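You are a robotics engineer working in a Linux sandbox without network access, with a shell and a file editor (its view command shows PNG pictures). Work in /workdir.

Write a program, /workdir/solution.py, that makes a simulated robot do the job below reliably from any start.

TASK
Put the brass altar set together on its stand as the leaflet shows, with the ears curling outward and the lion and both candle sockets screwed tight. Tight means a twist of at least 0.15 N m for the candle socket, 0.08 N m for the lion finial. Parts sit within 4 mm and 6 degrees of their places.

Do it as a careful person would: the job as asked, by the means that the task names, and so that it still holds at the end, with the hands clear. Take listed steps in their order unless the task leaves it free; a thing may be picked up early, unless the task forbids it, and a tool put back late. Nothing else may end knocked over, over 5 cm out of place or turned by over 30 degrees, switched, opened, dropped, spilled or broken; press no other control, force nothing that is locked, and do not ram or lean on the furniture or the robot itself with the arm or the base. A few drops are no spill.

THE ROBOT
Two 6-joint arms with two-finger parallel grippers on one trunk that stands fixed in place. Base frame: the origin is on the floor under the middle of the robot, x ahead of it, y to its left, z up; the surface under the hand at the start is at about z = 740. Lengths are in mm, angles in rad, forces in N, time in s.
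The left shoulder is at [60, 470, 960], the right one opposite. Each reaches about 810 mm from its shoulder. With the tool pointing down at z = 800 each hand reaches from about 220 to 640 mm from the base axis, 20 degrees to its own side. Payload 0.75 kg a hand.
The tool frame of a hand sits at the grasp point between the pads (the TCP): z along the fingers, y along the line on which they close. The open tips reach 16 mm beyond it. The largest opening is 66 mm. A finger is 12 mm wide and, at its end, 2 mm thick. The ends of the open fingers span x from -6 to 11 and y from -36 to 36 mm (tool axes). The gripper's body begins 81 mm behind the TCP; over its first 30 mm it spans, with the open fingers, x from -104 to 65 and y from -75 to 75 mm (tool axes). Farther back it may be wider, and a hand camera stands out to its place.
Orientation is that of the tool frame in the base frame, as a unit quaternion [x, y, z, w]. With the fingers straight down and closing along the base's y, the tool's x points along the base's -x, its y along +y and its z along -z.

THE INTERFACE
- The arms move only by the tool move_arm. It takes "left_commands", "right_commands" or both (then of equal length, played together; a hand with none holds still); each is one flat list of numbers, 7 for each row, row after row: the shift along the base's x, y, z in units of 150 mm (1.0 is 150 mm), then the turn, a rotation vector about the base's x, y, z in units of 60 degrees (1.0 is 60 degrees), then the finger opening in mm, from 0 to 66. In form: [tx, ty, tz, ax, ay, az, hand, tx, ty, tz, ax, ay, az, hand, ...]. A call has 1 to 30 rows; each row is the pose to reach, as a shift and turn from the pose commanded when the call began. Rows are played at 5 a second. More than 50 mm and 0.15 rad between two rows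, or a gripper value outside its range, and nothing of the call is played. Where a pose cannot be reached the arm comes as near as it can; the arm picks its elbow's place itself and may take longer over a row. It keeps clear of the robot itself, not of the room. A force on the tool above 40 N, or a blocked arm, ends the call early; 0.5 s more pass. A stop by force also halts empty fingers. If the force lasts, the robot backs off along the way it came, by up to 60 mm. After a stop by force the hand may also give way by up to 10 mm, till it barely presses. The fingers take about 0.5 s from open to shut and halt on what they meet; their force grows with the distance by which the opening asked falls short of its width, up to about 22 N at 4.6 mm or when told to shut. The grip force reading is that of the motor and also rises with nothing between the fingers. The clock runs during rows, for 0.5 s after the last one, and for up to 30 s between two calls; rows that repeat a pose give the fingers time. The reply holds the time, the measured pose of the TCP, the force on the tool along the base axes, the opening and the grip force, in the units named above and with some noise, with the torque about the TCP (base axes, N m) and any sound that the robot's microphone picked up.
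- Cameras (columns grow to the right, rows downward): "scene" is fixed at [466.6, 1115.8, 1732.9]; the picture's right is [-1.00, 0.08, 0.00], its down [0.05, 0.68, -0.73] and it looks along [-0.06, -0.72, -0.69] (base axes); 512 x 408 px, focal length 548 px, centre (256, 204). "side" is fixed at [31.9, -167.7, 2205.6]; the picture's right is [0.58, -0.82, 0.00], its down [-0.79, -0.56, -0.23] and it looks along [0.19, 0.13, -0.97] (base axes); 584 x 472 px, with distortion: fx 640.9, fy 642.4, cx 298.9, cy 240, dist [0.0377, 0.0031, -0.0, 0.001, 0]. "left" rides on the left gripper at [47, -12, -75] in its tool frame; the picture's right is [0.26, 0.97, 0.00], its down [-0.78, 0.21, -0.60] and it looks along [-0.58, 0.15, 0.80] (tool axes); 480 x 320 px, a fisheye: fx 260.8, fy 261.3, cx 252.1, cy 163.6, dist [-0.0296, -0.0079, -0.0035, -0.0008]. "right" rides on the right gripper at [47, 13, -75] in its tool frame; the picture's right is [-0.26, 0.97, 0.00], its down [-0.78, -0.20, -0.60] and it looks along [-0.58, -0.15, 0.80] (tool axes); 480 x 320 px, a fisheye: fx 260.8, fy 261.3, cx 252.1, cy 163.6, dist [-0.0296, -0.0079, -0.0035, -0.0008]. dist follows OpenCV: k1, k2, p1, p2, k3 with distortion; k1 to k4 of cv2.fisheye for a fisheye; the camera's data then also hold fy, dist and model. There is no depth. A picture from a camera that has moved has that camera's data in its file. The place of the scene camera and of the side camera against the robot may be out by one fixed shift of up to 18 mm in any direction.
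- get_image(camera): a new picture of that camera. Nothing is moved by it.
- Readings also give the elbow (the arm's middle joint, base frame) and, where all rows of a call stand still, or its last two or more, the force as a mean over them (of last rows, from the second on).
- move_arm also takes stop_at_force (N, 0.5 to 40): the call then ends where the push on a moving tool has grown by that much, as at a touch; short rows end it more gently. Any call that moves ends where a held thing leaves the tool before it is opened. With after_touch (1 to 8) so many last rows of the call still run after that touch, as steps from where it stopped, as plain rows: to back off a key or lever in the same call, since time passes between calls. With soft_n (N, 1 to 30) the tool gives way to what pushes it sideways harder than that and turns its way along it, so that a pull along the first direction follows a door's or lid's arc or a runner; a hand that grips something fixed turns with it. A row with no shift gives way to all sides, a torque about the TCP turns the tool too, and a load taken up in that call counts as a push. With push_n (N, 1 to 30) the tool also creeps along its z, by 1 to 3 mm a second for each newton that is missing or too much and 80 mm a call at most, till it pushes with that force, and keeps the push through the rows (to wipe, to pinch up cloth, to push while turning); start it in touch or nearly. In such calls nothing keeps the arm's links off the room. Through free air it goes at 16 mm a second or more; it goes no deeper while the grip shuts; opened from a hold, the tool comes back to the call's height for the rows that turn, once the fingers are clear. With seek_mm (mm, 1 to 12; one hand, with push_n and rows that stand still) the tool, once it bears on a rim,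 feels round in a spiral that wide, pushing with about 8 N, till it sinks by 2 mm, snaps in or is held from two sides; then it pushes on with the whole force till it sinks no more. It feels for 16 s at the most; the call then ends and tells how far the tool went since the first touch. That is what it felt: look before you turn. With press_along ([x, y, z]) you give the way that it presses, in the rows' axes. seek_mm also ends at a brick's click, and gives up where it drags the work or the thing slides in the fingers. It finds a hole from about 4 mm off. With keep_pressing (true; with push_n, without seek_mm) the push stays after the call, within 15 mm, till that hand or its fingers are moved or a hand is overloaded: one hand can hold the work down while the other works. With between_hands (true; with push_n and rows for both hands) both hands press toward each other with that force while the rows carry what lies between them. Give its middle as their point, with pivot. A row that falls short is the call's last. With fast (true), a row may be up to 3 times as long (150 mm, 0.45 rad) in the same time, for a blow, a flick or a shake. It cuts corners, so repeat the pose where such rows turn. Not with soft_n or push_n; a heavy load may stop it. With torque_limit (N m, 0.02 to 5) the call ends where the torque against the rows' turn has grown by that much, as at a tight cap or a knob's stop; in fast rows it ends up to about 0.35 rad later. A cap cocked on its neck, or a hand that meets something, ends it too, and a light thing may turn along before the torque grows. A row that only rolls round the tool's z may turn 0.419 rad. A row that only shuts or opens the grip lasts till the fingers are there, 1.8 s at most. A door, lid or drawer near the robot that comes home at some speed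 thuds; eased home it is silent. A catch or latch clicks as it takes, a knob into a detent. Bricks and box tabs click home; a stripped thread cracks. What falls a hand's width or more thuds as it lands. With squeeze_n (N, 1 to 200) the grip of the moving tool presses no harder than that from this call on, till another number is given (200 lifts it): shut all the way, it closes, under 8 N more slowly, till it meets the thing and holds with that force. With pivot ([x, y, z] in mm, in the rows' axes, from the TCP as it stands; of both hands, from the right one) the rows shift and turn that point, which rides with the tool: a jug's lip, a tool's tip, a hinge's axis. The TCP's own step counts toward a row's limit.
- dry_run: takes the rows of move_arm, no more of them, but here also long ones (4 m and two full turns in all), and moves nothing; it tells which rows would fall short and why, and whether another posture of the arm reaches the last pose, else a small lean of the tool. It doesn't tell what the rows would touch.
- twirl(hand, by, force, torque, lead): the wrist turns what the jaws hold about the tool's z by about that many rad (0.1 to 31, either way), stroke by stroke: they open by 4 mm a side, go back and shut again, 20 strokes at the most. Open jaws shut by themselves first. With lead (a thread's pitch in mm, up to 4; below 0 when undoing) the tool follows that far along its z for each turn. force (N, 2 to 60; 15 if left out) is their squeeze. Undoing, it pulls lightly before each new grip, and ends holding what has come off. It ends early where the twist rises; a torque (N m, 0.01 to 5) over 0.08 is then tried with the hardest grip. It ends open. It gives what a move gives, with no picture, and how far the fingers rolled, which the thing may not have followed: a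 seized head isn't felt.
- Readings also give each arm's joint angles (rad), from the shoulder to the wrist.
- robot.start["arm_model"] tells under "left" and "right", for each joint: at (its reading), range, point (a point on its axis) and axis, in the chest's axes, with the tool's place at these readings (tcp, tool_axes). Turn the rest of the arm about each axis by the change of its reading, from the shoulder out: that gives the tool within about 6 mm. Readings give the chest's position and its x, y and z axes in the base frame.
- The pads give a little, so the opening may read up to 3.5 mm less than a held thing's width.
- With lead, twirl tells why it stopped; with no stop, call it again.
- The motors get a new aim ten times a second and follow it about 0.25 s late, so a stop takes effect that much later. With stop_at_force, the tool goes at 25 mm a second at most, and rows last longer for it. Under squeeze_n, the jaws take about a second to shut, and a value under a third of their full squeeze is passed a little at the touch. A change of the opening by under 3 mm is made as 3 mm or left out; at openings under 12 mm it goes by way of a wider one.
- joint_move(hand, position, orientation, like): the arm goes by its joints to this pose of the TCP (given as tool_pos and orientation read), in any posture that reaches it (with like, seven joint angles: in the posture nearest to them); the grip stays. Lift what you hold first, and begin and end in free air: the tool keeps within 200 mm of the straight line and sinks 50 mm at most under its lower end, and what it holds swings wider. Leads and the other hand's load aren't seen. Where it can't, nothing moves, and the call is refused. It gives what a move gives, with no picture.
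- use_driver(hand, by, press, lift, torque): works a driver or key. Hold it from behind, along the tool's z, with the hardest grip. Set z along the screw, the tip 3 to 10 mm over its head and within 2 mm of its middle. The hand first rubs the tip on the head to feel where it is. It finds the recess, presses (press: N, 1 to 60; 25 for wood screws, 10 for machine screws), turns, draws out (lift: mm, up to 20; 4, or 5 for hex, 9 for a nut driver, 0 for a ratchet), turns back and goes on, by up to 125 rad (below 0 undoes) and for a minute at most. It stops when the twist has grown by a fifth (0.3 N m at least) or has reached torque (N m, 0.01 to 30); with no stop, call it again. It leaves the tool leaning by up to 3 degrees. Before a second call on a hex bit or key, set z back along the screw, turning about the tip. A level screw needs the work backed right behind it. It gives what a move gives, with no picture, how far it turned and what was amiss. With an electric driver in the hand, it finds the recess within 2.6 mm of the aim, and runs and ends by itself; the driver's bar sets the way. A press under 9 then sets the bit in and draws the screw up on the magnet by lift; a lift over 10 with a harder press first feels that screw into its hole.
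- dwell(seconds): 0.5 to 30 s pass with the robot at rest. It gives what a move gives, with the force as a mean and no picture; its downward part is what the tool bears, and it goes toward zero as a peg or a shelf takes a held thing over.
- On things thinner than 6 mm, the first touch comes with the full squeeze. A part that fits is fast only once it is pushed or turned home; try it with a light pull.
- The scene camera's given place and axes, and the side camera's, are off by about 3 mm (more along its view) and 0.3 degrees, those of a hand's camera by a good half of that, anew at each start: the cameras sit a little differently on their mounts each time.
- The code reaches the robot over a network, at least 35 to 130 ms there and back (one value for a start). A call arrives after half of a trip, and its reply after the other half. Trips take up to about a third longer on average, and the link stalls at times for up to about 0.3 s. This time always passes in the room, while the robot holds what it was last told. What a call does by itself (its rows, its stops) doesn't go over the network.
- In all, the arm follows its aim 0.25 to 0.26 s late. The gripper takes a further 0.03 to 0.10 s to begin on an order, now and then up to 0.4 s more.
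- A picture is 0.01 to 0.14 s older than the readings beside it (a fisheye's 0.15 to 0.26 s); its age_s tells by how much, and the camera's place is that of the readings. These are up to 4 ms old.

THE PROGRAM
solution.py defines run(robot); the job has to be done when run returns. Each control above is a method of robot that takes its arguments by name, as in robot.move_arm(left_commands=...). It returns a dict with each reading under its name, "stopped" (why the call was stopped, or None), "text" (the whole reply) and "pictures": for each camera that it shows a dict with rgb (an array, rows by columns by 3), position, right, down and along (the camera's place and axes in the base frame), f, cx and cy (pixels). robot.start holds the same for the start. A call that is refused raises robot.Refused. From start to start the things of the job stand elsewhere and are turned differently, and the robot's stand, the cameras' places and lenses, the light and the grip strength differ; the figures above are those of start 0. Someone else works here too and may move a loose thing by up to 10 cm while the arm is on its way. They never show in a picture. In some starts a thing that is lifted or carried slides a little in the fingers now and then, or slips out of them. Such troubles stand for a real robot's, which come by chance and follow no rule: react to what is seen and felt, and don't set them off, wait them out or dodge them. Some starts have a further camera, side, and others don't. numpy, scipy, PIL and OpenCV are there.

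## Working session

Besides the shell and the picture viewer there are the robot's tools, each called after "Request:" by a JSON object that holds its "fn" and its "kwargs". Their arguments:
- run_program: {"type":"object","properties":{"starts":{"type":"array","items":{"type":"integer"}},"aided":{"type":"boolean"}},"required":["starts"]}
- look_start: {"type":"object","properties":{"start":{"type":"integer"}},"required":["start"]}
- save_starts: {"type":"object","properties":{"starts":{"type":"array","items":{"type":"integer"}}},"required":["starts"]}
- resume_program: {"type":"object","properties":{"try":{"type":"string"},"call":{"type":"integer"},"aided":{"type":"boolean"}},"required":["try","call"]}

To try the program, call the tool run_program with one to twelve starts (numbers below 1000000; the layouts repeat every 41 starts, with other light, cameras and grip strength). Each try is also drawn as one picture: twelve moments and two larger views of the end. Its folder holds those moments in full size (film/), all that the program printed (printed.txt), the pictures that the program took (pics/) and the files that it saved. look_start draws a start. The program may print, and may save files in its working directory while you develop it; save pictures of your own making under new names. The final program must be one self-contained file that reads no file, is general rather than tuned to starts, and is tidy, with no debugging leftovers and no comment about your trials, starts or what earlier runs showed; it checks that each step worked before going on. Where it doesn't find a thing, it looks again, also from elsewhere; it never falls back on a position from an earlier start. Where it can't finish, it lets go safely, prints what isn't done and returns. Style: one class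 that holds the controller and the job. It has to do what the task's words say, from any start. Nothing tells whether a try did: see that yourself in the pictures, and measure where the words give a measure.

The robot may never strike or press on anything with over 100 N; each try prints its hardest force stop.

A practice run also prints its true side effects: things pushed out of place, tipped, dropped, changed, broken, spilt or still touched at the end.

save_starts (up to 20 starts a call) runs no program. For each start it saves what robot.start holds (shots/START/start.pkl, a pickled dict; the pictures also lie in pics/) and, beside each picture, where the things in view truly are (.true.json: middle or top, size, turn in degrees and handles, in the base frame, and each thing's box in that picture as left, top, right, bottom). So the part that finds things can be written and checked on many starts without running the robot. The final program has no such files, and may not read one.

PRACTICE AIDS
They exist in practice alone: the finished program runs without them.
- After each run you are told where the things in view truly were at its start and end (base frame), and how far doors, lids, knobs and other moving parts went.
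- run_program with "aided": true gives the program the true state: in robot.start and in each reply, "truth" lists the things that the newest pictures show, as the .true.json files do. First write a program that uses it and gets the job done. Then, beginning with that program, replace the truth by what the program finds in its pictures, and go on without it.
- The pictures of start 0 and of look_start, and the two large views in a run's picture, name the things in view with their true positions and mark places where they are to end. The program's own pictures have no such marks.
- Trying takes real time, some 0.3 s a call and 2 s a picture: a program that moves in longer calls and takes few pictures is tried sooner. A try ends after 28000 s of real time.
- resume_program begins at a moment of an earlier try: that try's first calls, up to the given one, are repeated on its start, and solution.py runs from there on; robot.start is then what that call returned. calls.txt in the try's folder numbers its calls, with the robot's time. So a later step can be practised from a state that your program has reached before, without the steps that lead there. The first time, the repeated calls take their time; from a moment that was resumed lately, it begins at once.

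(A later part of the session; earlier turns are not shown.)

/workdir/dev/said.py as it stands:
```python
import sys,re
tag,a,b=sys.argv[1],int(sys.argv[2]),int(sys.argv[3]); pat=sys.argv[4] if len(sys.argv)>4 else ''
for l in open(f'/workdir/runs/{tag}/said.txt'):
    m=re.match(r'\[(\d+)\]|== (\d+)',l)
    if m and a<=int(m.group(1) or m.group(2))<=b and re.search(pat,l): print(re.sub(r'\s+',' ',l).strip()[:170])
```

Request:
{"fn": "run_program", "kwargs": {"starts": [67,73,68,77,79,80,82,84,85,86,87,88], "aided": true}}

```text
start 67: the program ran to its end; ended at 2131 s after 1014 calls; force stops 0; side effects: none; picture: runs/037_start67/film.png
truly, at the start (base frame, mm): altar stand middle [409.0, 154.0, 755.0], turned 93.0 degrees; candlestick foot middle [258.0, 41.0, 822.0], turned 27.0 degrees; brass baluster middle [434.0, 558.0, 763.0], turned 93.0 degrees; wax catcher middle [560.0, 257.0, 753.0], turned 177.0 degrees; brass sleeve middle [380.0, 551.0, 760.0], turned 179.0 degrees; altar candle middle [281.0, -180.0, 781.0], turned -98.0 degrees; candlestick foot middle [538.0, -120.0, 822.0], turned 15.0 degrees; brass baluster middle [452.0, -414.0, 763.0], turned -110.0 degrees; wax catcher middle [542.0, -284.0, 753.0], turned -168.0 degrees; brass sleeve middle [437.0, -98.0, 760.0], turned 96.0 degrees; altar candle middle [259.0, -339.0, 781.0], turned -98.0 degrees; brass incense burner middle [256.0, 446.0, 791.0], turned 58.0 degrees; burner ear middle [273.0, -239.0, 787.0], turned -98.0 degrees; burner ear middle [265.0, -294.0, 787.0], turned -98.0 degrees; burner lid middle [408.0, -210.0, 761.0], turned -80.0 degrees; candle socket middle [229.0, 281.0, 756.0], turned 153.0 degrees
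truly, at the end (base frame, mm): altar stand middle [410.0, 154.0, 755.0], turned 93.0 degrees; candlestick foot middle [402.0, 293.0, 846.0], turned -161.0 degrees; brass baluster middle [402.0, 293.0, 829.0], turned 19.0 degrees; wax catcher middle [402.0, 293.0, 865.0], turned -11.0 degrees; brass sleeve middle [402.0, 293.0, 898.0], turned -59.0 degrees; altar candle middle [403.0, 292.0, 969.0], turned -54.0 degrees; candlestick foot middle [418.0, 16.0, 846.0], turned -86.0 degrees; brass baluster middle [418.0, 17.0, 829.0], turned 85.0 degrees; wax catcher middle [418.0, 17.0, 865.0], turned 60.0 degrees; brass sleeve middle [418.0, 17.0, 898.0], turned -51.0 degrees; altar candle middle [418.0, 16.0, 969.0], turned 65.0 degrees; brass incense burner middle [410.0, 154.0, 815.0], turned -88.0 degrees; burner ear middle [408.0, 226.0, 865.0], turned 92.0 degrees; burner ear middle [412.0, 83.0, 865.0], turned -88.0 degrees; burner lid middle [410.0, 154.0, 881.0], turned -91.0 degrees; candle socket middle [402.0, 293.0, 934.0], turned -51.0 degrees
The lion went down 6.01 turns and took 0.53 N m.
The socket went down 4.00 turns and took 0.24 N m.
The socket went down 4.00 turns and took 0.23 N m.
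The altar set is together.
wall 4861 in calls 4587

start 73: the program ran to its end; ended at 2118 s after 955 calls; force stops 0; side effects: none; picture: runs/037_start73/film.png
truly, at the start (base frame, mm): altar stand middle [398.0, 116.0, 755.0], turned -94.0 degrees; candlestick foot middle [324.0, 472.0, 822.0], turned -23.0 degrees; brass baluster middle [404.0, 359.0, 763.0], turned -107.0 degrees; wax catcher middle [250.0, 229.0, 753.0], turned -79.0 degrees; brass sleeve middle [557.0, 216.0, 760.0], turned 115.0 degrees; altar candle middle [227.0, -173.0, 781.0], turned -91.0 degrees; candlestick foot middle [503.0, -183.0, 822.0], turned -18.0 degrees; brass baluster middle [556.0, -315.0, 763.0], turned -94.0 degrees; wax catcher middle [454.0, -372.0, 753.0], turned 87.0 degrees; brass sleeve middle [257.0, -77.0, 760.0], turned -169.0 degrees; altar candle middle [225.0, -333.0, 781.0], turned -91.0 degrees; brass incense burner middle [620.0, 506.0, 791.0], turned 180.0 degrees; burner ear middle [226.0, -232.0, 787.0], turned -91.0 degrees; burner ear middle [226.0, -288.0, 787.0], turned -91.0 degrees; burner lid middle [527.0, 136.0, 761.0], turned -73.0 degrees; candle socket middle [264.0, 342.0, 756.0], turned 1.0 degrees
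truly, at the end (base frame, mm): altar stand middle [398.0, 116.0, 755.0], turned -94.0 degrees; candlestick foot middle [408.0, 256.0, 846.0], turned -153.0 degrees; brass baluster middle [408.0, 255.0, 829.0], turned -127.0 degrees; wax catcher middle [408.0, 256.0, 865.0], turned -62.0 degrees; brass sleeve middle [408.0, 255.0, 898.0], turned 43.0 degrees; altar candle middle [408.0, 256.0, 969.0], turned -20.0 degrees; candlestick foot middle [386.0, -20.0, 846.0], turned 55.0 degrees; brass baluster middle [387.0, -20.0, 829.0], turned -33.0 degrees; wax catcher middle [387.0, -20.0, 865.0], turned -144.0 degrees; brass sleeve middle [387.0, -20.0, 898.0], turned 171.0 degrees; altar candle middle [387.0, -20.0, 969.0], turned 176.0 degrees; brass incense burner middle [398.0, 117.0, 815.0], turned 84.0 degrees; burner ear middle [405.0, 188.0, 865.0], turned 84.0 degrees; burner ear middle [391.0, 45.0, 865.0], turned -96.0 degrees; burner lid middle [398.0, 117.0, 881.0], turned -98.0 degrees; candle socket middle [408.0, 256.0, 934.0], turned -133.0 degrees
Setback: the lid is no longer where it was.
The lion went down 6.01 turns and took 0.56 N m.
The socket went down 4.00 turns and took 0.32 N m.
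The socket went down 4.00 turns and took 0.22 N m.
The altar set is together.
wall 4725 in calls 4464

start 68: the program ran to its end; ended at 2160 s after 1063 calls; force stops 0; side effects: none; picture: runs/037_start68/film.png
truly, at the start (base frame, mm): altar stand middle [465.0, 50.0, 755.0], turned -90.0 degrees; candlestick foot middle [604.0, 216.0, 822.0], turned 121.0 degrees; brass baluster middle [325.0, 316.0, 763.0], turned 79.0 degrees; wax catcher middle [491.0, 374.0, 753.0], turned -154.0 degrees; brass sleeve middle [280.0, 148.0, 760.0], turned -141.0 degrees; altar candle middle [322.0, -193.0, 781.0], turned -100.0 degrees; candlestick foot middle [600.0, -115.0, 822.0], turned 164.0 degrees; brass baluster middle [498.0, -398.0, 763.0], turned 40.0 degrees; wax catcher middle [369.0, -473.0, 753.0], turned -20.0 degrees; brass sleeve middle [294.0, 71.0, 760.0], turned 171.0 degrees; altar candle middle [294.0, -351.0, 781.0], turned -100.0 degrees; brass incense burner middle [671.0, 359.0, 791.0], turned 115.0 degrees; burner ear middle [311.0, -251.0, 787.0], turned -100.0 degrees; burner ear middle [302.0, -306.0, 787.0], turned -100.0 degrees; burner lid middle [542.0, -242.0, 761.0], turned -150.0 degrees; candle socket middle [563.0, 118.0, 756.0], turned 82.0 degrees
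truly, at the end (base frame, mm): altar stand middle [465.0, 50.0, 755.0], turned -90.0 degrees; candlestick foot middle [465.0, 188.0, 846.0], turned 113.0 degrees; brass baluster middle [465.0, 188.0, 829.0], turned -139.0 degrees; wax catcher middle [465.0, 188.0, 865.0], turned 150.0 degrees; brass sleeve middle [465.0, 188.0, 898.0], turned -121.0 degrees; altar candle middle [465.0, 188.0, 969.0], turned -63.0 degrees; candlestick foot middle [464.0, -87.0, 846.0], turned -38.0 degrees; brass baluster middle [464.0, -87.0, 829.0], turned 164.0 degrees; wax catcher middle [464.0, -86.0, 865.0], turned 120.0 degrees; brass sleeve middle [464.0, -86.0, 898.0], turned -76.0 degrees; altar candle middle [464.0, -86.0, 969.0], turned -136.0 degrees; brass incense burner middle [465.0, 50.0, 815.0], turned 89.0 degrees; burner ear middle [466.0, 122.0, 865.0], turned 89.0 degrees; burner ear middle [463.0, -21.0, 865.0], turned -91.0 degrees; burner lid middle [464.0, 51.0, 881.0], turned -94.0 degrees; candle socket middle [465.0, 188.0, 934.0], turned 40.0 degrees
The lion went down 6.01 turns and took 0.28 N m.
The socket went down 4.00 turns and took 0.21 N m.
The socket went down 4.00 turns and took 0.23 N m.
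The altar set is together.
wall 4793 in calls 4530

start 77: the program ran to its end; ended at 1905 s after 878 calls; force stops 0; side effects: none; picture: runs/037_start77/film.png
truly, at the start (base frame, mm): altar stand middle [407.0, 110.0, 755.0], turned -89.0 degrees; candlestick foot middle [319.0, 541.0, 822.0], turned 111.0 degrees; brass baluster middle [283.0, 143.0, 763.0], turned -125.0 degrees; wax catcher middle [562.0, 192.0, 753.0], turned -4.0 degrees; brass sleeve middle [292.0, 302.0, 760.0], turned 106.0 degrees; altar candle middle [248.0, -160.0, 781.0], turned -92.0 degrees; candlestick foot middle [574.0, -171.0, 822.0], turned -83.0 degrees; brass baluster middle [447.0, -189.0, 763.0], turned -22.0 degrees; wax catcher middle [407.0, -330.0, 753.0], turned -44.0 degrees; brass sleeve middle [370.0, -145.0, 760.0], turned 104.0 degrees; altar candle middle [243.0, -320.0, 781.0], turned -92.0 degrees; brass incense burner middle [467.0, 432.0, 791.0], turned 29.0 degrees; burner ear middle [246.0, -219.0, 787.0], turned -92.0 degrees; burner ear middle [245.0, -275.0, 787.0], turned -92.0 degrees; burner lid middle [568.0, -32.0, 761.0], turned -113.0 degrees; candle socket middle [509.0, 88.0, 756.0], turned -163.0 degrees
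truly, at the end (base frame, mm): altar stand middle [407.0, 110.0, 755.0], turned -90.0 degrees; candlestick foot middle [407.0, 248.0, 846.0], turned -72.0 degrees; brass baluster middle [407.0, 248.0, 829.0], turned -10.0 degrees; wax catcher middle [407.0, 249.0, 865.0], turned -114.0 degrees; brass sleeve middle [407.0, 249.0, 898.0], turned -70.0 degrees; altar candle middle [407.0, 248.0, 969.0], turned -31.0 degrees; candlestick foot middle [406.0, -28.0, 846.0], turned -173.0 degrees; brass baluster middle [407.0, -28.0, 829.0], turned -64.0 degrees; wax catcher middle [407.0, -28.0, 865.0], turned -82.0 degrees; brass sleeve middle [407.0, -28.0, 898.0], turned 28.0 degrees; altar candle middle [406.0, -28.0, 969.0], turned -179.0 degrees; brass incense burner middle [407.0, 110.0, 815.0], turned -91.0 degrees; burner ear middle [408.0, 181.0, 865.0], turned 89.0 degrees; burner ear middle [406.0, 38.0, 865.0], turned -91.0 degrees; burner lid middle [406.0, 111.0, 881.0], turned -94.0 degrees; candle socket middle [407.0, 248.0, 934.0], turned -74.0 degrees
The lion went down 6.01 turns and took 0.62 N m.
The socket went down 3.95 turns and took 0.27 N m.
The socket went down 4.00 turns and took 0.27 N m.
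The altar set is together.
wall 4132 in calls 3869

start 79: the program ran to its end; ended at 1957 s after 911 calls; force stops 0; side effects: none; picture: runs/037_start79/film.png
truly, at the start (base frame, mm): altar stand middle [447.0, 116.0, 755.0], turned -96.0 degrees; candlestick foot middle [463.0, 422.0, 822.0], turned -98.0 degrees; brass baluster middle [502.0, 533.0, 763.0], turned -14.0 degrees; wax catcher middle [266.0, 513.0, 753.0], turned 100.0 degrees; brass sleeve middle [226.0, 131.0, 760.0], turned -75.0 degrees; altar candle middle [221.0, -125.0, 781.0], turned -86.0 degrees; candlestick foot middle [378.0, -260.0, 822.0], turned -31.0 degrees; brass baluster middle [524.0, -239.0, 763.0], turned -149.0 degrees; wax catcher middle [270.0, 11.0, 753.0], turned -10.0 degrees; brass sleeve middle [574.0, 47.0, 760.0], turned 14.0 degrees; altar candle middle [232.0, -284.0, 781.0], turned -86.0 degrees; brass incense burner middle [661.0, 386.0, 791.0], turned 79.0 degrees; burner ear middle [225.0, -184.0, 787.0], turned -86.0 degrees; burner ear middle [229.0, -240.0, 787.0], turned -86.0 degrees; burner lid middle [529.0, -143.0, 761.0], turned -77.0 degrees; candle socket middle [318.0, 280.0, 756.0], turned -137.0 degrees
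truly, at the end (base frame, mm): altar stand middle [448.0, 116.0, 755.0], turned -96.0 degrees; candlestick foot middle [464.0, 254.0, 846.0], turned 145.0 degrees; brass baluster middle [464.0, 254.0, 829.0], turned 26.0 degrees; wax catcher middle [465.0, 253.0, 865.0], turned 41.0 degrees; brass sleeve middle [433.0, -23.0, 898.0], turned -42.0 degrees; altar candle middle [464.0, 254.0, 969.0], turned 23.0 degrees; candlestick foot middle [433.0, -22.0, 846.0], turned -88.0 degrees; brass baluster middle [434.0, -23.0, 829.0], turned 177.0 degrees; wax catcher middle [433.0, -23.0, 865.0], turned -140.0 degrees; brass sleeve middle [464.0, 253.0, 898.0], turned 69.0 degrees; altar candle middle [433.0, -22.0, 969.0], turned 54.0 degrees; brass incense burner middle [448.0, 116.0, 815.0], turned -98.0 degrees; burner ear middle [457.0, 187.0, 865.0], turned 82.0 degrees; burner ear middle [438.0, 45.0, 865.0], turned -98.0 degrees; burner lid middle [448.0, 116.0, 881.0], turned -101.0 degrees; candle socket middle [464.0, 254.0, 934.0], turned 166.0 degrees
The lion went down 6.01 turns and took 0.50 N m.
The socket went down 4.00 turns and took 0.28 N m.
The socket went down 3.99 turns and took 0.27 N m.
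The altar set is together.
wall 4103 in calls 3847

start 80: the program ran to its end; ended at 2261 s after 1120 calls; force stops 0; side effects: none; picture: runs/037_start80/film.png
truly, at the start (base frame, mm): altar stand middle [470.0, 57.0, 755.0], turned 99.0 degrees; candlestick foot middle [384.0, 309.0, 822.0], turned -86.0 degrees; brass baluster middle [255.0, 503.0, 763.0], turned 143.0 degrees; wax catcher middle [403.0, 467.0, 753.0], turned 127.0 degrees; brass sleeve middle [294.0, 73.0, 760.0], turned -13.0 degrees; altar candle middle [231.0, -169.0, 781.0], turned -93.0 degrees; candlestick foot middle [499.0, -259.0, 822.0], turned -49.0 degrees; brass baluster middle [546.0, -375.0, 763.0], turned -30.0 degrees; wax catcher middle [323.0, -441.0, 753.0], turned 94.0 degrees; brass sleeve middle [342.0, 62.0, 760.0], turned 148.0 degrees; altar candle middle [224.0, -329.0, 781.0], turned -93.0 degrees; brass incense burner middle [561.0, 327.0, 791.0], turned -161.0 degrees; burner ear middle [229.0, -228.0, 787.0], turned -93.0 degrees; burner ear middle [226.0, -284.0, 787.0], turned -93.0 degrees; burner lid middle [319.0, -188.0, 761.0], turned 2.0 degrees; candle socket middle [228.0, 341.0, 756.0], turned 12.0 degrees
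truly, at the end (base frame, mm): altar stand middle [470.0, 57.0, 755.0], turned 99.0 degrees; candlestick foot middle [450.0, 193.0, 846.0], turned 157.0 degrees; brass baluster middle [449.0, 193.0, 829.0], turned 117.0 degrees; wax catcher middle [450.0, 193.0, 865.0], turned -21.0 degrees; brass sleeve middle [492.0, -80.0, 898.0], turned 121.0 degrees; altar candle middle [450.0, 193.0, 969.0], turned -21.0 degrees; candlestick foot middle [492.0, -80.0, 846.0], turned 129.0 degrees; brass baluster middle [492.0, -81.0, 829.0], turned 141.0 degrees; wax catcher middle [492.0, -81.0, 865.0], turned -131.0 degrees; brass sleeve middle [450.0, 193.0, 898.0], turned 46.0 degrees; altar candle middle [492.0, -80.0, 969.0], turned 130.0 degrees; brass incense burner middle [470.0, 57.0, 815.0], turned 98.0 degrees; burner ear middle [480.0, -14.0, 865.0], turned -82.0 degrees; burner ear middle [460.0, 127.0, 865.0], turned 98.0 degrees; burner lid middle [470.0, 56.0, 881.0], turned -85.0 degrees; candle socket middle [450.0, 193.0, 934.0], turned -44.0 degrees
Setback: the lid slipped out of the fingers.
Setback: the lion slipped out of the fingers.
The lion went down 6.01 turns and took 0.62 N m.
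Setback: the baluster is no longer where it was.
The socket went down 4.00 turns and took 0.32 N m.
The socket went down 4.00 turns and took 0.27 N m.
The altar set is together.
wall 4898 in calls 4621

start 82: the program ran to its end; ended at 1796 s after 825 calls; force stops 0; side effects: none; picture: runs/037_start82/film.png
truly, at the start (base frame, mm): altar stand middle [383.0, 108.0, 755.0], turned -93.0 degrees; candlestick foot middle [516.0, 155.0, 822.0], turned -164.0 degrees; brass baluster middle [476.0, 551.0, 763.0], turned -94.0 degrees; wax catcher middle [236.0, 242.0, 753.0], turned -87.0 degrees; brass sleeve middle [242.0, 366.0, 760.0], turned 134.0 degrees; altar candle middle [271.0, -137.0, 781.0], turned -97.0 degrees; candlestick foot middle [543.0, -235.0, 822.0], turned -110.0 degrees; brass baluster middle [364.0, -246.0, 763.0], turned -94.0 degrees; wax catcher middle [398.0, -394.0, 753.0], turned 104.0 degrees; brass sleeve middle [565.0, -66.0, 760.0], turned -100.0 degrees; altar candle middle [252.0, -296.0, 781.0], turned -97.0 degrees; brass incense burner middle [414.0, 415.0, 791.0], turned -179.0 degrees; burner ear middle [264.0, -196.0, 787.0], turned -97.0 degrees; burner ear middle [257.0, -252.0, 787.0], turned -97.0 degrees; burner lid middle [428.0, -152.0, 761.0], turned 36.0 degrees; candle socket middle [248.0, 129.0, 756.0], turned 30.0 degrees
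truly, at the end (base frame, mm): altar stand middle [383.0, 108.0, 755.0], turned -93.0 degrees; candlestick foot middle [391.0, 246.0, 846.0], turned 139.0 degrees; brass baluster middle [390.0, 246.0, 829.0], turned -152.0 degrees; wax catcher middle [391.0, 247.0, 865.0], turned -140.0 degrees; brass sleeve middle [391.0, 246.0, 898.0], turned 74.0 degrees; altar candle middle [391.0, 246.0, 969.0], turned -63.0 degrees; candlestick foot middle [377.0, -31.0, 846.0], turned -155.0 degrees; brass baluster middle [377.0, -32.0, 829.0], turned -53.0 degrees; wax catcher middle [377.0, -32.0, 865.0], turned 117.0 degrees; brass sleeve middle [377.0, -31.0, 898.0], turned -147.0 degrees; altar candle middle [376.0, -31.0, 969.0], turned -151.0 degrees; brass incense burner middle [383.0, 107.0, 815.0], turned 86.0 degrees; burner ear middle [388.0, 179.0, 865.0], turned 86.0 degrees; burner ear middle [377.0, 36.0, 865.0], turned -94.0 degrees; burner lid middle [383.0, 108.0, 881.0], turned 83.0 degrees; candle socket middle [391.0, 246.0, 934.0], turned -117.0 degrees
The lion went down 6.00 turns and took 0.50 N m.
The socket went down 4.00 turns and took 0.24 N m.
The socket went down 4.00 turns and took 0.28 N m.
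The altar set is together.
wall 3929 in calls 3677

start 84: the program ran to its end; ended at 1789 s after 844 calls; force stops 0; side effects: none; picture: runs/037_start84/film.png
truly, at the start (base frame, mm): altar stand middle [406.0, 88.0, 755.0], turned -89.0 degrees; candlestick foot middle [566.0, 314.0, 822.0], turned 172.0 degrees; brass baluster middle [358.0, 430.0, 763.0], turned -96.0 degrees; wax catcher middle [259.0, 291.0, 753.0], turned -81.0 degrees; brass sleeve middle [271.0, 469.0, 760.0], turned -118.0 degrees; altar candle middle [251.0, -77.0, 781.0], turned -88.0 degrees; candlestick foot middle [535.0, 57.0, 822.0], turned 125.0 degrees; brass baluster middle [294.0, -357.0, 763.0], turned -96.0 degrees; wax catcher middle [446.0, -285.0, 753.0], turned 169.0 degrees; brass sleeve middle [305.0, 116.0, 760.0], turned 127.0 degrees; altar candle middle [255.0, -237.0, 781.0], turned -88.0 degrees; brass incense burner middle [506.0, 480.0, 791.0], turned -31.0 degrees; burner ear middle [253.0, -136.0, 787.0], turned -88.0 degrees; burner ear middle [254.0, -192.0, 787.0], turned -88.0 degrees; burner lid middle [377.0, -173.0, 761.0], turned 73.0 degrees; candle socket middle [227.0, 161.0, 756.0], turned 120.0 degrees
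truly, at the end (base frame, mm): altar stand middle [406.0, 88.0, 755.0], turned -89.0 degrees; candlestick foot middle [405.0, 227.0, 846.0], turned 96.0 degrees; brass baluster middle [405.0, 227.0, 829.0], turned -155.0 degrees; wax catcher middle [405.0, 226.0, 865.0], turned -144.0 degrees; brass sleeve middle [405.0, 227.0, 898.0], turned 136.0 degrees; altar candle middle [405.0, 227.0, 969.0], turned -60.0 degrees; candlestick foot middle [410.0, -51.0, 846.0], turned 123.0 degrees; brass baluster middle [410.0, -51.0, 829.0], turned 112.0 degrees; wax catcher middle [410.0, -51.0, 865.0], turned 93.0 degrees; brass sleeve middle [410.0, -51.0, 898.0], turned 61.0 degrees; altar candle middle [409.0, -50.0, 969.0], turned -43.0 degrees; brass incense burner middle [406.0, 88.0, 815.0], turned -90.0 degrees; burner ear middle [407.0, 159.0, 865.0], turned 89.0 degrees; burner ear middle [405.0, 17.0, 865.0], turned -90.0 degrees; burner lid middle [406.0, 87.0, 881.0], turned 87.0 degrees; candle socket middle [405.0, 227.0, 934.0], turned 164.0 degrees
Setback: the burner is no longer where it was.
The lion went down 5.99 turns and took 0.40 N m.
The socket went down 4.00 turns and took 0.30 N m.
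The socket went down 4.00 turns and took 0.29 N m.
The altar set is together.
wall 3924 in calls 3688

start 85: the program ran to its end; ended at 1872 s after 865 calls; force stops 0; side effects: none; picture: runs/037_start85/film.png
truly, at the start (base frame, mm): altar stand middle [391.0, 124.0, 755.0], turned -90.0 degrees; candlestick foot middle [449.0, 522.0, 822.0], turned -131.0 degrees; brass baluster middle [275.0, 294.0, 763.0], turned -126.0 degrees; wax catcher middle [226.0, 431.0, 753.0], turned 99.0 degrees; brass sleeve middle [415.0, 425.0, 760.0], turned -19.0 degrees; altar candle middle [250.0, -133.0, 781.0], turned -92.0 degrees; candlestick foot middle [423.0, -255.0, 822.0], turned 21.0 degrees; brass baluster middle [569.0, 48.0, 763.0], turned -13.0 degrees; wax catcher middle [414.0, -435.0, 753.0], turned -74.0 degrees; brass sleeve middle [333.0, -296.0, 760.0], turned 116.0 degrees; altar candle middle [245.0, -293.0, 781.0], turned -92.0 degrees; brass incense burner middle [549.0, 302.0, 791.0], turned -132.0 degrees; burner ear middle [248.0, -192.0, 787.0], turned -92.0 degrees; burner ear middle [246.0, -248.0, 787.0], turned -92.0 degrees; burner lid middle [523.0, -332.0, 761.0], turned -80.0 degrees; candle socket middle [254.0, 99.0, 756.0], turned 55.0 degrees
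truly, at the end (base frame, mm): altar stand middle [391.0, 123.0, 755.0], turned -90.0 degrees; candlestick foot middle [391.0, 263.0, 846.0], turned 79.0 degrees; brass baluster middle [393.0, -17.0, 829.0], turned -62.0 degrees; wax catcher middle [390.0, 263.0, 865.0], turned 39.0 degrees; brass sleeve middle [390.0, 263.0, 898.0], turned -143.0 degrees; altar candle middle [391.0, 263.0, 969.0], turned -46.0 degrees; candlestick foot middle [393.0, -16.0, 846.0], turned 11.0 degrees; brass baluster middle [390.0, 263.0, 829.0], turned -140.0 degrees; wax catcher middle [393.0, -16.0, 865.0], turned -114.0 degrees; brass sleeve middle [393.0, -16.0, 898.0], turned 31.0 degrees; altar candle middle [394.0, -16.0, 969.0], turned -149.0 degrees; brass incense burner middle [391.0, 124.0, 815.0], turned 89.0 degrees; burner ear middle [393.0, 195.0, 865.0], turned 89.0 degrees; burner ear middle [390.0, 52.0, 865.0], turned -91.0 degrees; burner lid middle [391.0, 124.0, 881.0], turned -94.0 degrees; candle socket middle [391.0, 263.0, 934.0], turned 88.0 degrees
The lion went down 6.01 turns and took 0.39 N m.
Setback: the socket is no longer where it was.
The socket went down 3.99 turns and took 0.29 N m.
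The socket went down 4.00 turns and took 0.30 N m.
The altar set is together.
wall 4075 in calls 3821

start 86: the program ran to its end; ended at 1902 s after 890 calls; force stops 0; side effects: none; picture: runs/037_start86/film.png
truly, at the start (base frame, mm): altar stand middle [399.0, 15.0, 755.0], turned -95.0 degrees; candlestick foot middle [300.0, 346.0, 822.0], turned 105.0 degrees; brass baluster middle [518.0, 263.0, 763.0], turned -89.0 degrees; wax catcher middle [235.0, 222.0, 753.0], turned -161.0 degrees; brass sleeve middle [382.0, 245.0, 760.0], turned 128.0 degrees; altar candle middle [223.0, -174.0, 781.0], turned -89.0 degrees; candlestick foot middle [522.0, -306.0, 822.0], turned 66.0 degrees; brass baluster middle [585.0, -431.0, 763.0], turned 137.0 degrees; wax catcher middle [452.0, -439.0, 753.0], turned -69.0 degrees; brass sleeve middle [422.0, -351.0, 760.0], turned 167.0 degrees; altar candle middle [226.0, -334.0, 781.0], turned -89.0 degrees; brass incense burner middle [486.0, 433.0, 791.0], turned -86.0 degrees; burner ear middle [224.0, -233.0, 787.0], turned -89.0 degrees; burner ear middle [225.0, -289.0, 787.0], turned -89.0 degrees; burner lid middle [351.0, -276.0, 761.0], turned -23.0 degrees; candle socket middle [563.0, 137.0, 756.0], turned -107.0 degrees
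truly, at the end (base frame, mm): altar stand middle [399.0, 15.0, 755.0], turned -95.0 degrees; candlestick foot middle [413.0, 153.0, 846.0], turned -16.0 degrees; brass baluster middle [412.0, 153.0, 829.0], turned -175.0 degrees; wax catcher middle [412.0, 153.0, 865.0], turned 166.0 degrees; brass sleeve middle [413.0, 153.0, 898.0], turned 36.0 degrees; altar candle middle [413.0, 153.0, 969.0], turned -156.0 degrees; candlestick foot middle [385.0, -122.0, 846.0], turned 47.0 degrees; brass baluster middle [386.0, -123.0, 829.0], turned 128.0 degrees; wax catcher middle [385.0, -122.0, 865.0], turned -71.0 degrees; brass sleeve middle [386.0, -122.0, 898.0], turned 158.0 degrees; altar candle middle [385.0, -123.0, 969.0], turned -5.0 degrees; brass incense burner middle [399.0, 15.0, 815.0], turned -97.0 degrees; burner ear middle [391.0, -56.0, 865.0], turned -97.0 degrees; burner ear middle [407.0, 86.0, 865.0], turned 83.0 degrees; burner lid middle [399.0, 15.0, 881.0], turned 81.0 degrees; candle socket middle [413.0, 153.0, 934.0], turned 144.0 degrees
The lion went down 6.05 turns and took 0.37 N m.
The socket went down 4.00 turns and took 0.30 N m.
The socket went down 4.00 turns and took 0.29 N m.
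The altar set is together.
wall 3977 in calls 3734

start 87: the program ran to its end; ended at 2091 s after 1018 calls; force stops 0; side effects: none; picture: runs/037_start87/film.png
truly, at the start (base frame, mm): altar stand middle [481.0, 34.0, 755.0], turned -92.0 degrees; candlestick foot middle [600.0, 340.0, 822.0], turned -91.0 degrees; brass baluster middle [509.0, 329.0, 763.0], turned 77.0 degrees; wax catcher middle [418.0, 347.0, 753.0], turned 103.0 degrees; brass sleeve middle [493.0, 432.0, 760.0], turned -152.0 degrees; altar candle middle [271.0, -156.0, 781.0], turned -84.0 degrees; candlestick foot middle [559.0, -250.0, 822.0], turned 57.0 degrees; brass baluster middle [495.0, -471.0, 763.0], turned -69.0 degrees; wax catcher middle [413.0, -383.0, 753.0], turned -93.0 degrees; brass sleeve middle [298.0, 129.0, 760.0], turned 74.0 degrees; altar candle middle [288.0, -315.0, 781.0], turned -84.0 degrees; brass incense burner middle [656.0, 169.0, 791.0], turned -90.0 degrees; burner ear middle [278.0, -214.0, 787.0], turned -84.0 degrees; burner ear middle [283.0, -270.0, 787.0], turned -84.0 degrees; burner lid middle [607.0, -133.0, 761.0], turned 119.0 degrees; candle socket middle [299.0, -65.0, 756.0], turned 37.0 degrees
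truly, at the end (base frame, mm): altar stand middle [481.0, 34.0, 755.0], turned -92.0 degrees; candlestick foot middle [486.0, 172.0, 846.0], turned 113.0 degrees; brass baluster middle [485.0, 172.0, 829.0], turned -133.0 degrees; wax catcher middle [485.0, 172.0, 865.0], turned -89.0 degrees; brass sleeve middle [486.0, 172.0, 898.0], turned 31.0 degrees; altar candle middle [486.0, 172.0, 969.0], turned -47.0 degrees; candlestick foot middle [477.0, -105.0, 846.0], turned -115.0 degrees; brass baluster middle [476.0, -105.0, 829.0], turned 76.0 degrees; wax catcher middle [477.0, -106.0, 865.0], turned 61.0 degrees; brass sleeve middle [476.0, -105.0, 898.0], turned -144.0 degrees; altar candle middle [477.0, -105.0, 969.0], turned -123.0 degrees; brass incense burner middle [481.0, 33.0, 815.0], turned -94.0 degrees; burner ear middle [486.0, 105.0, 865.0], turned 86.0 degrees; burner ear middle [477.0, -38.0, 865.0], turned -94.0 degrees; burner lid middle [481.0, 34.0, 881.0], turned 84.0 degrees; candle socket middle [486.0, 172.0, 934.0], turned -91.0 degrees
Setback: the lid slipped out of the fingers.
The lion went down 6.01 turns and took 0.44 N m.
The socket went down 4.00 turns and took 0.27 N m.
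The socket went down 4.00 turns and took 0.27 N m.
The altar set is together.
wall 4352 in calls 4090

start 88: the program ran to its end; ended at 2005 s after 957 calls; force stops 0; side effects: none; picture: runs/037_start88/film.png
truly, at the start (base frame, mm): altar stand middle [438.0, 141.0, 755.0], turned -94.0 degrees; candlestick foot middle [573.0, 301.0, 822.0], turned 102.0 degrees; brass baluster middle [279.0, 584.0, 763.0], turned -100.0 degrees; wax catcher middle [248.0, 332.0, 753.0], turned -98.0 degrees; brass sleeve middle [419.0, 482.0, 760.0], turned -101.0 degrees; altar candle middle [216.0, -78.0, 781.0], turned -90.0 degrees; candlestick foot middle [518.0, -147.0, 822.0], turned -75.0 degrees; brass baluster middle [299.0, -79.0, 763.0], turned -79.0 degrees; wax catcher middle [451.0, -354.0, 753.0], turned 33.0 degrees; brass sleeve middle [388.0, -106.0, 760.0], turned -28.0 degrees; altar candle middle [218.0, -238.0, 781.0], turned -90.0 degrees; brass incense burner middle [525.0, 493.0, 791.0], turned -53.0 degrees; burner ear middle [217.0, -137.0, 787.0], turned -90.0 degrees; burner ear middle [217.0, -193.0, 787.0], turned -90.0 degrees; burner lid middle [247.0, -379.0, 761.0], turned -60.0 degrees; candle socket middle [418.0, 426.0, 756.0], turned 72.0 degrees
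truly, at the end (base frame, mm): altar stand middle [438.0, 141.0, 755.0], turned -94.0 degrees; candlestick foot middle [447.0, 280.0, 846.0], turned -60.0 degrees; brass baluster middle [447.0, 280.0, 829.0], turned -174.0 degrees; wax catcher middle [447.0, 280.0, 865.0], turned -158.0 degrees; brass sleeve middle [447.0, 280.0, 898.0], turned 78.0 degrees; altar candle middle [448.0, 280.0, 969.0], turned -107.0 degrees; candlestick foot middle [428.0, 3.0, 846.0], turned 160.0 degrees; brass baluster middle [428.0, 3.0, 829.0], turned 75.0 degrees; wax catcher middle [428.0, 2.0, 865.0], turned -152.0 degrees; brass sleeve middle [428.0, 2.0, 898.0], turned 165.0 degrees; altar candle middle [428.0, 3.0, 969.0], turned 132.0 degrees; brass incense burner middle [438.0, 141.0, 815.0], turned -95.0 degrees; burner ear middle [444.0, 212.0, 865.0], turned 85.0 degrees; burner ear middle [432.0, 69.0, 865.0], turned -95.0 degrees; burner lid middle [438.0, 140.0, 881.0], turned -98.0 degrees; candle socket middle [447.0, 280.0, 934.0], turned -80.0 degrees
The lion went down 6.00 turns and took 0.41 N m.
Setback: the foot slid through the fingers.
The socket went down 4.00 turns and took 0.29 N m.
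The socket went down 4.00 turns and took 0.22 N m.
The altar set is together.
wall 4456 in calls 4184
```

```bash
cd /workdir/dev; export OMP_NUM_THREADS=1; grep -n "screw\|stroke\|tight\|left off" ../runs/037_start86/said.txt | sed -n 5,22p | cut -c1-150; echo; grep "turned" ../runs/037_start86/said.txt | sed -n 10,32p | cut -c1-120; cat thr5.py; cat lion_turn.py
```

```text
55:[169] left off [-1.06  0.38 -0.66 -1.64 -0.93 -0.16] proof 0.51
68:[198] left off [-0.15  0.22 -0.66  0.18  0.56  5.97] proof 0.5
70:[198] screw left pitch 15.0 span 140
75:[210] stroke off [-0.92 -0.3   5.39] yaw 30 total 65 left 2100 proof 0.37
78:[217] stroke off [-0.68  0.3   4.74] yaw -102 total 195 left 1967 proof 0.5
81:[223] stroke off [-0.48 -0.15  4.78] yaw -152 total 250 left 1917 proof 0.25
84:[229] stroke off [-0.01  0.53  4.56] yaw 78 total 379 left 1788 proof 0.47
87:[236] stroke off [-0.78 -0.11  4.41] yaw 30 total 429 left 1740 proof 0.35
90:[242] stroke off [-0.26  0.47  3.9 ] yaw -103 total 564 left 1607 proof 0.53
94:[248] stroke off [-0.21 -0.09  3.8 ] yaw -151 total 613 left 1559 proof 0.29
97:[255] stroke off [0.08 0.51 3.61] yaw 78 total 747 left 1429 proof 0.42
100:[261] stroke off [-1.41 -0.07  3.49] yaw 33 total 792 left 1384 proof 0.36
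103:[267] stroke off [-0.29  0.46  2.88] yaw -104 total 932 left 1247 proof 0.43
106:[273] stroke off [-1.47 -0.01  3.06] yaw -148 total 977 left 1204 proof 0.23
109:[279] stroke off [-0.35  0.71  2.92] yaw 77 total 1117 left 1068 proof 0.46
112:[285] stroke off [-1.89 -0.11  2.68] yaw 31 total 1161 left 1023 proof 0.32
115:[291] stroke off [-0.57  0.33  1.99] yaw -104 total 1301 left 887 proof 0.48
118:[297] stroke off [-1.91 -0.02  2.29] yaw -148 total 1346 left 844 proof 0.29

[263] turned 140 of 1384 twist 0.07 F 4.0 gap 25.5 z 17.9
[269] turned 45 of 1247 twist -0.02 F 4.4 gap 25.5 z 18.1
[275] turned 140 of 1204 twist -0.05 F 3.6 gap 25.5 z 18.8
[281] turned 45 of 1068 twist 0.05 F 4.2 gap 25.2 z 17.7
[287] turned 140 of 1023 twist 0.01 F 3.8 gap 25.5 z 18.0
[293] turned 45 of 887 twist -0.08 F 3.8 gap 25.5 z 18.2
[299] turned 140 of 844 twist -0.01 F 2.7 gap 25.5 z 17.3
[305] turned 45 of 708 twist 0.03 F 3.6 gap 25.5 z 18.3
[312] turned 140 of 662 twist 0.07 F 3.9 gap 25.2 z 17.9
[318] turned 45 of 527 twist 0.03 F 3.7 gap 25.5 z 19.0
[324] turned 140 of 483 twist 0.05 F 7.2 gap 25.2 z 17.4
[330] turned 45 of 347 twist -0.05 F 4.0 gap 25.5 z 18.3
[336] turned 97 of 302 twist -0.2 F 0.8 gap 25.5 z 18.1
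[337] turned 100 of 302 twist 0.02 F 10.3 gap 25.5 z 18.1
[338] turned 103 of 302 twist -0.05 F 6.1 gap 25.5 z 18.1
[339] turned 106 of 302 twist -0.07 F 7.2 gap 25.5 z 18.2
[340] turned 139 of 302 twist -0.06 F 6.0 gap 25.5 z 17.8
[348] turned 41 of 168 twist -0.21 F 4.0 gap 25.2 z 17.6
[349] turned 45 of 168 twist 0.06 F 7.3 gap 25.2 z 17.7
[356] turned 82 of 127 twist -0.13 F 4.1 gap 25.5 z 18.4
[357] turned 85 of 127 twist 0.04 F 6.3 gap 25.5 z 18.5
[358] turned 88 of 127 twist 0.04 F 7.6 gap 25.5 z 18.0
[359] turned 91 of 127 twist 0.05 F 7.7 gap 25.5 z 18.1
"""Spin of the foot under a socket that is being screwed, with the press at that time."""
from off import *
for tag in sys.argv[1:]:
    calls,seen=log(tag); text=open(folder(tag)+'/said.txt').read()
    said={int(m[1]):[float(x) for x in m.groups()[1:]] for m in re.finditer(r'\[(\d+)\] turned (\S+) (?:of \S+ )?twist (\S+) F (\S+) gap (\S+) z (\S+)',text)}
    strokes={int(m[1]):int(m[2]) for m in re.finditer(r'\[(\d+)\] (?:stroke off .*|tight) total (\S+)',text)}
    screws=[(int(m[1]),m[2],m[3]) for m in re.finditer(r'\[(\d+)\] screw (\w+) pitch (\S+)',text)]; ends=[int(m[1]) for m in re.finditer(r'\[(\d+)\] tight total',text)]
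    done=set()
    for n0,hand,pitch in screws[1:]:
        n1=min([e for e in ends if e>n0],default=max(calls))
        if n1 in done: continue
        done.add(n1); rows=[]
        for n in range(n0+6,n1+1):
            r=calls[n][2]; p=r.get(hand+'_tool_pos')
            if n in said: P=p
            fs=[t for t in r.get('truth') or [] if t['name']=='candlestick foot']
            if n>min([k for k in said if k>n0]) and fs:
                f=min(fs,key=lambda t:length(np.array(t['centre'][:2])-P[:2]))
                if length(np.array(f['centre'][:2])-P[:2])<60: rows.append((n,f['yaw']))
        rows=np.array(rows); spin=np.r_[0,np.cumsum(-wrap(np.diff(rows[:,1]),360))]
        ks=sorted(k for k in strokes if n0<k<=n1); out=[]
        for a,b in zip(ks,ks[1:]):
            s=np.interp(b,rows[:,0],spin)-np.interp(a,rows[:,0],spin); F=[said[n][2] for n in said if a<n<b]
            if strokes[b]>1250: out.append(f'{strokes[b]}:{s:.0f}/F{max(F):.0f}')
        print(tag,'pitch',pitch,' '.join(out))
"""Lion: angle by vision against the angle of the tool."""
import re,sys,glob,numpy as np
for f in sorted(sum([glob.glob(f'/workdir/runs/{t}*/said.txt') for t in sys.argv[1:]],[])):
    lines=open(f).read().splitlines(); on=False; rows=[]; pitch=None; out=[]
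    for l in lines:
        if l.startswith('=='): on=l.endswith('lion')
        if not on: continue
        m=re.search(r'screw \w+ pitch (\S+)',l)
        if m: pitch=m[1]
        m=re.search(r'left off \[(.*?)\]',l)
        if m: left=[float(x) for x in m[1].split()]; rows=[]
        m=re.search(r'stroke off \[(.*?)\] yaw (\S+) total (\S+)',l)
        if m: rows.append((float(m[3]),float(m[2]),float(m[1].split()[2]),0))
        m=re.search(r'tight total (\S+) off \[(.*?)\] yaw (\S+)',l)
        if m: rows.append((float(m[1]),float(m[3]),float(m[2].split()[2]),1))
    if len(rows)<3: continue
    r=np.array(rows); d=np.diff(r[:,0]); v=d+(-np.diff(r[:,1])-d+180)%360-180
    seen=r[0,0]+np.r_[0,np.cumsum(v)]
    print(f.split('/')[-2].ljust(12),'pitch',pitch,'left yaw %.0f z %.1f'%(left[2],left[5]),'tool %d seen %d'%(r[-1,0],seen[-1]),'yaw0 %d end %d'%((r[0,1]+r[0,0]+180)%360-180,r[-1,1]),'z0 %.1f zend %.1f'%(r[0,2]+r[0,0]/360,r[-1,2]),'last',np.c_[d,v][-4:].astype(int).tolist())
```

```bash
cd /workdir/dev; export OMP_NUM_THREADS=1; python st1.py 037; grep -c . ../runs/037_*/said.txt | head -0; grep -h "SETBACK\|REPOSE\|travel spare" ../runs/037_*/said.txt | cut -c1-100 | head -40
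```

```text
burner 12 lat [0.6 1.3 1.9 2.2] z [0.2 0.8 1.1 1.3 1.4] hovers 1.6 lowers 1.00 bad []
ear 24 lat [0.9 2.1 3.  4.6] z [-1.9 -1.2 -0.4  0.4  0.7] hovers 2.1 lowers 2.12 bad []
lid 12 lat [1.  1.5 1.5 1.5] z [-0.7 -0.4  0.   1.2  1.8] hovers 1.9 lowers 1.00 bad []
lion 12 lat [0.6 1.4 1.5 1.5] z [4.5 4.9 5.8 6.4 6.7] hovers 2.4 lowers 1.00 bad []
foot 24 lat [1.2 1.9 2.2 2.2] z [0.5 0.8 1.2 1.6 2.7] hovers 1.7 lowers 1.00 bad []
baluster 24 lat [0.5 0.8 1.1 1.1] z [0.1 0.4 0.8 1.5 2. ] hovers 1.7 lowers 2.00 bad []
catcher 24 lat [0.9 1.2 1.6 2. ] z [-0.7 -0.5 -0.2  0.4  1. ] hovers 2.0 lowers 2.00 bad []
sleeve 24 lat [1.  1.7 1.9 2. ] z [-0.3 -0.1  0.1  0.6  1.5] hovers 1.4 lowers 2.00 bad []
socket 24 lat [0.4 0.8 1.1 1.4] z [3.6 3.8 4.2 4.5 5. ] hovers 2.5 lowers 1.00 bad []
candle 24 lat [0.6 1.3 1.6 1.7] z [0.  0.3 0.6 1.4 1.9] hovers 1.2 lowers 5.38 bad []
lion
socket
ear 037_start68 114 [ 0.1  2.3 15.6] p0.61 | [-1.6  3.  11. ] p0.69 | [-1.4  4.4 -0.5] p0.74 -> [-0.5 -0.9 -0.2] 0.58
[422] travel spare -4.2
[141] travel spare -10.4
[120] travel spare -7.1
[130] SETBACK the lid is no longer where it was
[143] SETBACK the lid slipped out of the fingers
[182] SETBACK the lion slipped out of the fingers
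[555] SETBACK the baluster is no longer where it was
[104] travel spare -3.9
[113] travel spare -10.1
[41] SETBACK the burner is no longer where it was
[510] SETBACK the socket is no longer where it was
[873] travel spare -9.2
[159] SETBACK the lid slipped out of the fingers
[291] SETBACK the foot slid through the fingers
```

```bash
cd /workdir/dev; export OMP_NUM_THREADS=1; python said.py 037_start86 355 420 | cut -c1-130 | head -50; python lion_turn.py 037 | cut -c1-170; python thr5.py 037_start77
```

```text
[355] gap 25.5 of 27 moved [-0.06 -0.4 -1. ]
[356] stopped: stopped in row 15 (left hand): the torque grew by the amount asked; the commanded pose is
[356] turned 82 of 127 twist -0.13 F 4.1 gap 25.5 z 18.4
[357] turned 85 of 127 twist 0.04 F 6.3 gap 25.5 z 18.5
[358] turned 88 of 127 twist 0.04 F 7.6 gap 25.5 z 18.0
[359] turned 91 of 127 twist 0.05 F 7.7 gap 25.5 z 18.1
[360] stopped: stopped in row 8 (left hand): the torque grew by the amount asked; the commanded pose is n
[360] turned 125 of 127 twist -0.19 F 3.7 gap 25.5 z 18.1
[361] turned 128 of 127 twist 0.15 F 8.4 gap 25.5 z 18.0
[362] turned 131 of 127 twist 0.16 F 7.8 gap 25.5 z 17.9
[363] turned 133 of 127 twist 0.18 F 7.8 gap 25.5 z 18.1
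[364] turned 136 of 127 twist 0.24 F 8.1 gap 25.5 z 18.0
[365] turned 138 of 127 twist 0.26 F 8.4 gap 25.5 z 18.0
[369] stroke off [-1.44 0.92 -0.15] yaw 79 total 2221 left -10 proof 0.47
[371] gap 25.5 of 27 moved [-0.17 0.03 -0.6 ]
[372] turned 3 of -10 twist 0.08 F 9.2 gap 25.2 z 18.5
[373] turned 6 of -10 twist 0.1 F 10.3 gap 25.2 z 18.4
[374] turned 9 of -10 twist 0.1 F 8.7 gap 25.2 z 18.6
[375] turned 12 of -10 twist 0.11 F 7.6 gap 25.2 z 18.6
[376] turned 15 of -10 twist 0.09 F 6.7 gap 25.2 z 18.6
[377] turned 18 of -10 twist 0.1 F 6.7 gap 25.2 z 18.4
[378] turned 21 of -10 twist 0.14 F 7.6 gap 25.2 z 18.3
[379] turned 23 of -10 twist 0.25 F 7.6 gap 25.2 z 18.2
[380] turned 26 of -10 twist 0.37 F 7.3 gap 25.5 z 18.3
[384] shifted lion 0.01 0.3 [ 0. 0. -10.24 1.85 -0.18 1.06]
[384] tight total 2247 off [-0.32 0.56 0.92] yaw 69 left -18.5
== 384 t=812 cpu=72 foot
[384] leg foot right cost 0.0 pitch 0.0 width 6
[387] near foot 0.66 0.86 moved [-0.02 -0.01 0. -0.22 -0.04 0. ]
[389] at 0.59 0.83 off [-0.02 0.13 0.12 -0.79 -0.2 -1.48]
[391] gap 5.2 of 6 moved [1.17 0.18 0.47]
[393] held 0.54 in hand [-0.01 0.49 -0.16 0.44 0.27 0.33] gap 5.2
[399] view 0.45 0.35 271.0 cos 0.46 changed [-0.07 0.28 -1.35]
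[401] hover [ 0.45 -1.94 1.01] lean 0.3
[403] hover [-0.13 -0.41 2.9 ] lean 0.3
[405] lowered off [0.65 0.98 1.27] lean 0.3 press 0.0 F [0.72 1.82 7.45] proof 0.47
[409] left off [-0.18 -0.08 0.03 1.25 0.52 0.25] proof 0.55
== 409 t=864 cpu=77 foot
[409] leg foot left cost 0.01 pitch 0.0 width 6
[412] near foot 0.71 0.88 moved [-0.01 -0.02 -0. -0.14 0.23 0. ]
[414] at 0.62 0.84 off [-0.05 0.03 0.02 -0.19 -0.17 0.45]
[415] gap 5.5 of 6 moved [-0.01 -0.26 0.24]
[417] held 0.54 in hand [-0.02 -0.35 -0.22 0.33 0.34 1.08] gap 5.5
037_start67  pitch 0.0 left yaw 1 z 6.1 tool 2205 seen 2170 yaw0 103 end 93 z0 5.9 zend 0.1 last [[315, 314], [230, 225], [226, 225], [20, 0]]
037_start68  pitch 25.0 left yaw 0 z 6.2 tool 2241 seen 2169 yaw0 100 end 91 z0 5.5 zend -0.9 last [[139, 132], [44, 47], [139, 132], [20, 0]]
037_start73  pitch 0.0 left yaw 0 z 6.2 tool 2205 seen 2167 yaw0 93 end 86 z0 6.2 zend 0.1 last [[320, 315], [225, 225], [226, 220], [20, 1]]
037_start77  pitch 0.0 left yaw -1 z 6.2 tool 2206 seen 2164 yaw0 -86 end -90 z0 6.1 zend 0.3 last [[320, 315], [225, 225], [222, 217], [20, 1]]
037_start79  pitch 0.0 left yaw 1 z 6.2 tool 2209 seen 2173 yaw0 97 end 84 z0 6.1 zend 0.5 last [[315, 314], [230, 225], [229, 228], [20, 1]]
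037_start80  pitch 25.0 left yaw 2 z 6.2 tool 2233 seen 2168 yaw0 108 end 100 z0 5.5 zend -0.3 last [[28, 25], [103, 117], [33, 11], [20, 15]]
037_start82  pitch 0.0 left yaw 0 z 6.2 tool 2205 seen 2162 yaw0 91 end 89 z0 5.9 zend 0.3 last [[320, 316], [225, 223], [225, 220], [20, -1]]
037_start84  pitch 0.0 left yaw 3 z 5.9 tool 2200 seen 2155 yaw0 94 end 99 z0 5.8 zend 0.1 last [[325, 315], [220, 223], [220, 210], [20, 0]]
037_start85  pitch 0.0 left yaw 0 z 6.1 tool 2207 seen 2169 yaw0 98 end 89 z0 5.8 zend -0.1 last [[324, 322], [220, 217], [229, 224], [20, 0]]
037_start86  pitch 15.0 left yaw -1 z 6.0 tool 2247 seen 2186 yaw0 95 end 69 z0 5.6 zend 0.9 last [[139, 134], [45, 41], [138, 137], [26, 10]]
037_start87  pitch 25.0 left yaw 1 z 6.0 tool 2225 seen 2173 yaw0 101 end 88 z0 5.3 zend -0.3 last [[68, 59], [115, 125], [32, 13], [20, 9]]
037_start88  pitch 0.0 left yaw -0 z 6.2 tool 2210 seen 2170 yaw0 97 end 87 z0 6.1 zend 0.4 last [[320, 316], [225, 224], [236, 231], [20, 0]]
037_start77 pitch 15.0 1348:1/F4 1482:11/F19 1564:76/F22 1584:12/F13
037_start77 pitch 0.0 1299:0/F6 1524:46/F18 1588:51/F16
```

```bash
cd /workdir/dev; export OMP_NUM_THREADS=1; cat lion_end.py; cat zoom.py; python said.py 037_start84 215 300 | grep -n "stroke\|turned\|tight" | tail -22 | cut -c1-120
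```

```text
from off import *
for tag in sys.argv[1:]:
    text=open(folder(tag)+'/said.txt').read()
    m=[int(x[1]) for x in re.finditer(r'== (\d+) t=\S+ cpu=\S+ (foot|baluster|socket|end)',text)]
    if not m or 'tight' not in text: continue
    out=[]
    for n in (m[0],m[min(2,len(m)-1)],m[-1]):
        job=state(tag,n); seat=[s for s in job.seats if s.kind=='lion'][0]
        if not seat.thing: continue
        T=inverse(job.goal(seat)@seat.turn)@seat.thing.T
        out.append((round(-yaw_of(T)/DEG,1),round(T[2,3],2)))
    print(tag,out)
"""python zoom.py TAG kind half scale cols n1 n2 ...: crops round a thing's foot, plain over overlay."""
from off import *
L=log(sys.argv[1]); kind=sys.argv[2]; h,s,cols=map(int,sys.argv[3:6]); ims=[]
for n in map(int,sys.argv[6:]):
    hand,T,F,th=L[1][n]; p=list(unpack(L[0][n][2])['pictures'].values())[0]; cam=read_camera(p)
    c=[e for e in th if e[0]==kind]; e=max(c,key=lambda e:e[4]); u,v=project(cam,carry(e[2],(0,0,8))[None])[0]
    u,v=int(np.clip(u,h,480-h)),int(np.clip(v,h,320-h)); two=[]
    for plain in (True,False):
        im=shot(L,n,s,plain=plain)[(v-h)*s:(v+h)*s,(u-h)*s:(u+h)*s].copy(); cv2.putText(im,str(n),(5,18),0,.6,(255,255,0),2); two.append(im)
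    ims.append(np.vstack(two))
save('a.png',grid(ims,cols))
7:[232] turned 180 of 1289 twist 0.03 F 8.4 gap 25.3 z 17.5
8:[233] turned 325 of 1289 twist 0.04 F 7.6 gap 25.3 z 17.1
9:[238] stroke off [-0.14 -0.08 2.49] yaw -9 total 1195 left 972 proof 0.24
11:[240] turned 180 of 972 twist -0.02 F 2.5 gap 25.3 z 18.4
12:[241] turned 220 of 972 twist -0.03 F 4.8 gap 25.3 z 18.2
13:[246] stroke off [ 0.43 -0.17 2.04] yaw 127 total 1415 left 749 proof 0.25
15:[250] turned 180 of 749 twist 0.02 F 8.1 gap 25.3 z 16.6
16:[251] turned 325 of 749 twist -0.03 F 7.1 gap 25.3 z 16.2
17:[256] stroke off [-0.02 -0.05 1.16] yaw 172 total 1740 left 433 proof 0.34
19:[258] turned 180 of 433 twist 0.02 F 7.9 gap 25.3 z 17.4
20:[259] turned 220 of 433 twist -0.02 F 6.3 gap 25.3 z 17.4
21:[264] stroke off [ 0.57 -0.44 0.57] yaw -51 total 1960 left 210 proof 0.3
24:[266] turned 56 of 210 twist -0.19 F 2.0 gap 25.3 z 16.8
25:[267] turned 59 of 210 twist 0.01 F 4.6 gap 25.3 z 16.8
26:[268] turned 62 of 210 twist -0.01 F 4.1 gap 25.3 z 16.8
27:[269] turned 64 of 210 twist 0.06 F 9.3 gap 25.3 z 16.8
29:[270] turned 218 of 210 twist -0.24 F 1.0 gap 25.3 z 16.4
30:[271] turned 220 of 210 twist 0.61 F 8.5 gap 25.5 z 16.6
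31:[276] stroke off [ 0.82 -0.45 0.06] yaw 99 total 2180 left 2 proof 0.27
33:[280] turned 2 of 2 twist 0.45 F 5.6 gap 26.5 z 17.5
34:[281] turned 5 of 2 twist 0.4 F 5.6 gap 26.7 z 17.2
35:[285] tight total 2200 off [ 0.52 -0.17 0.11] yaw 99 left 2.8
```

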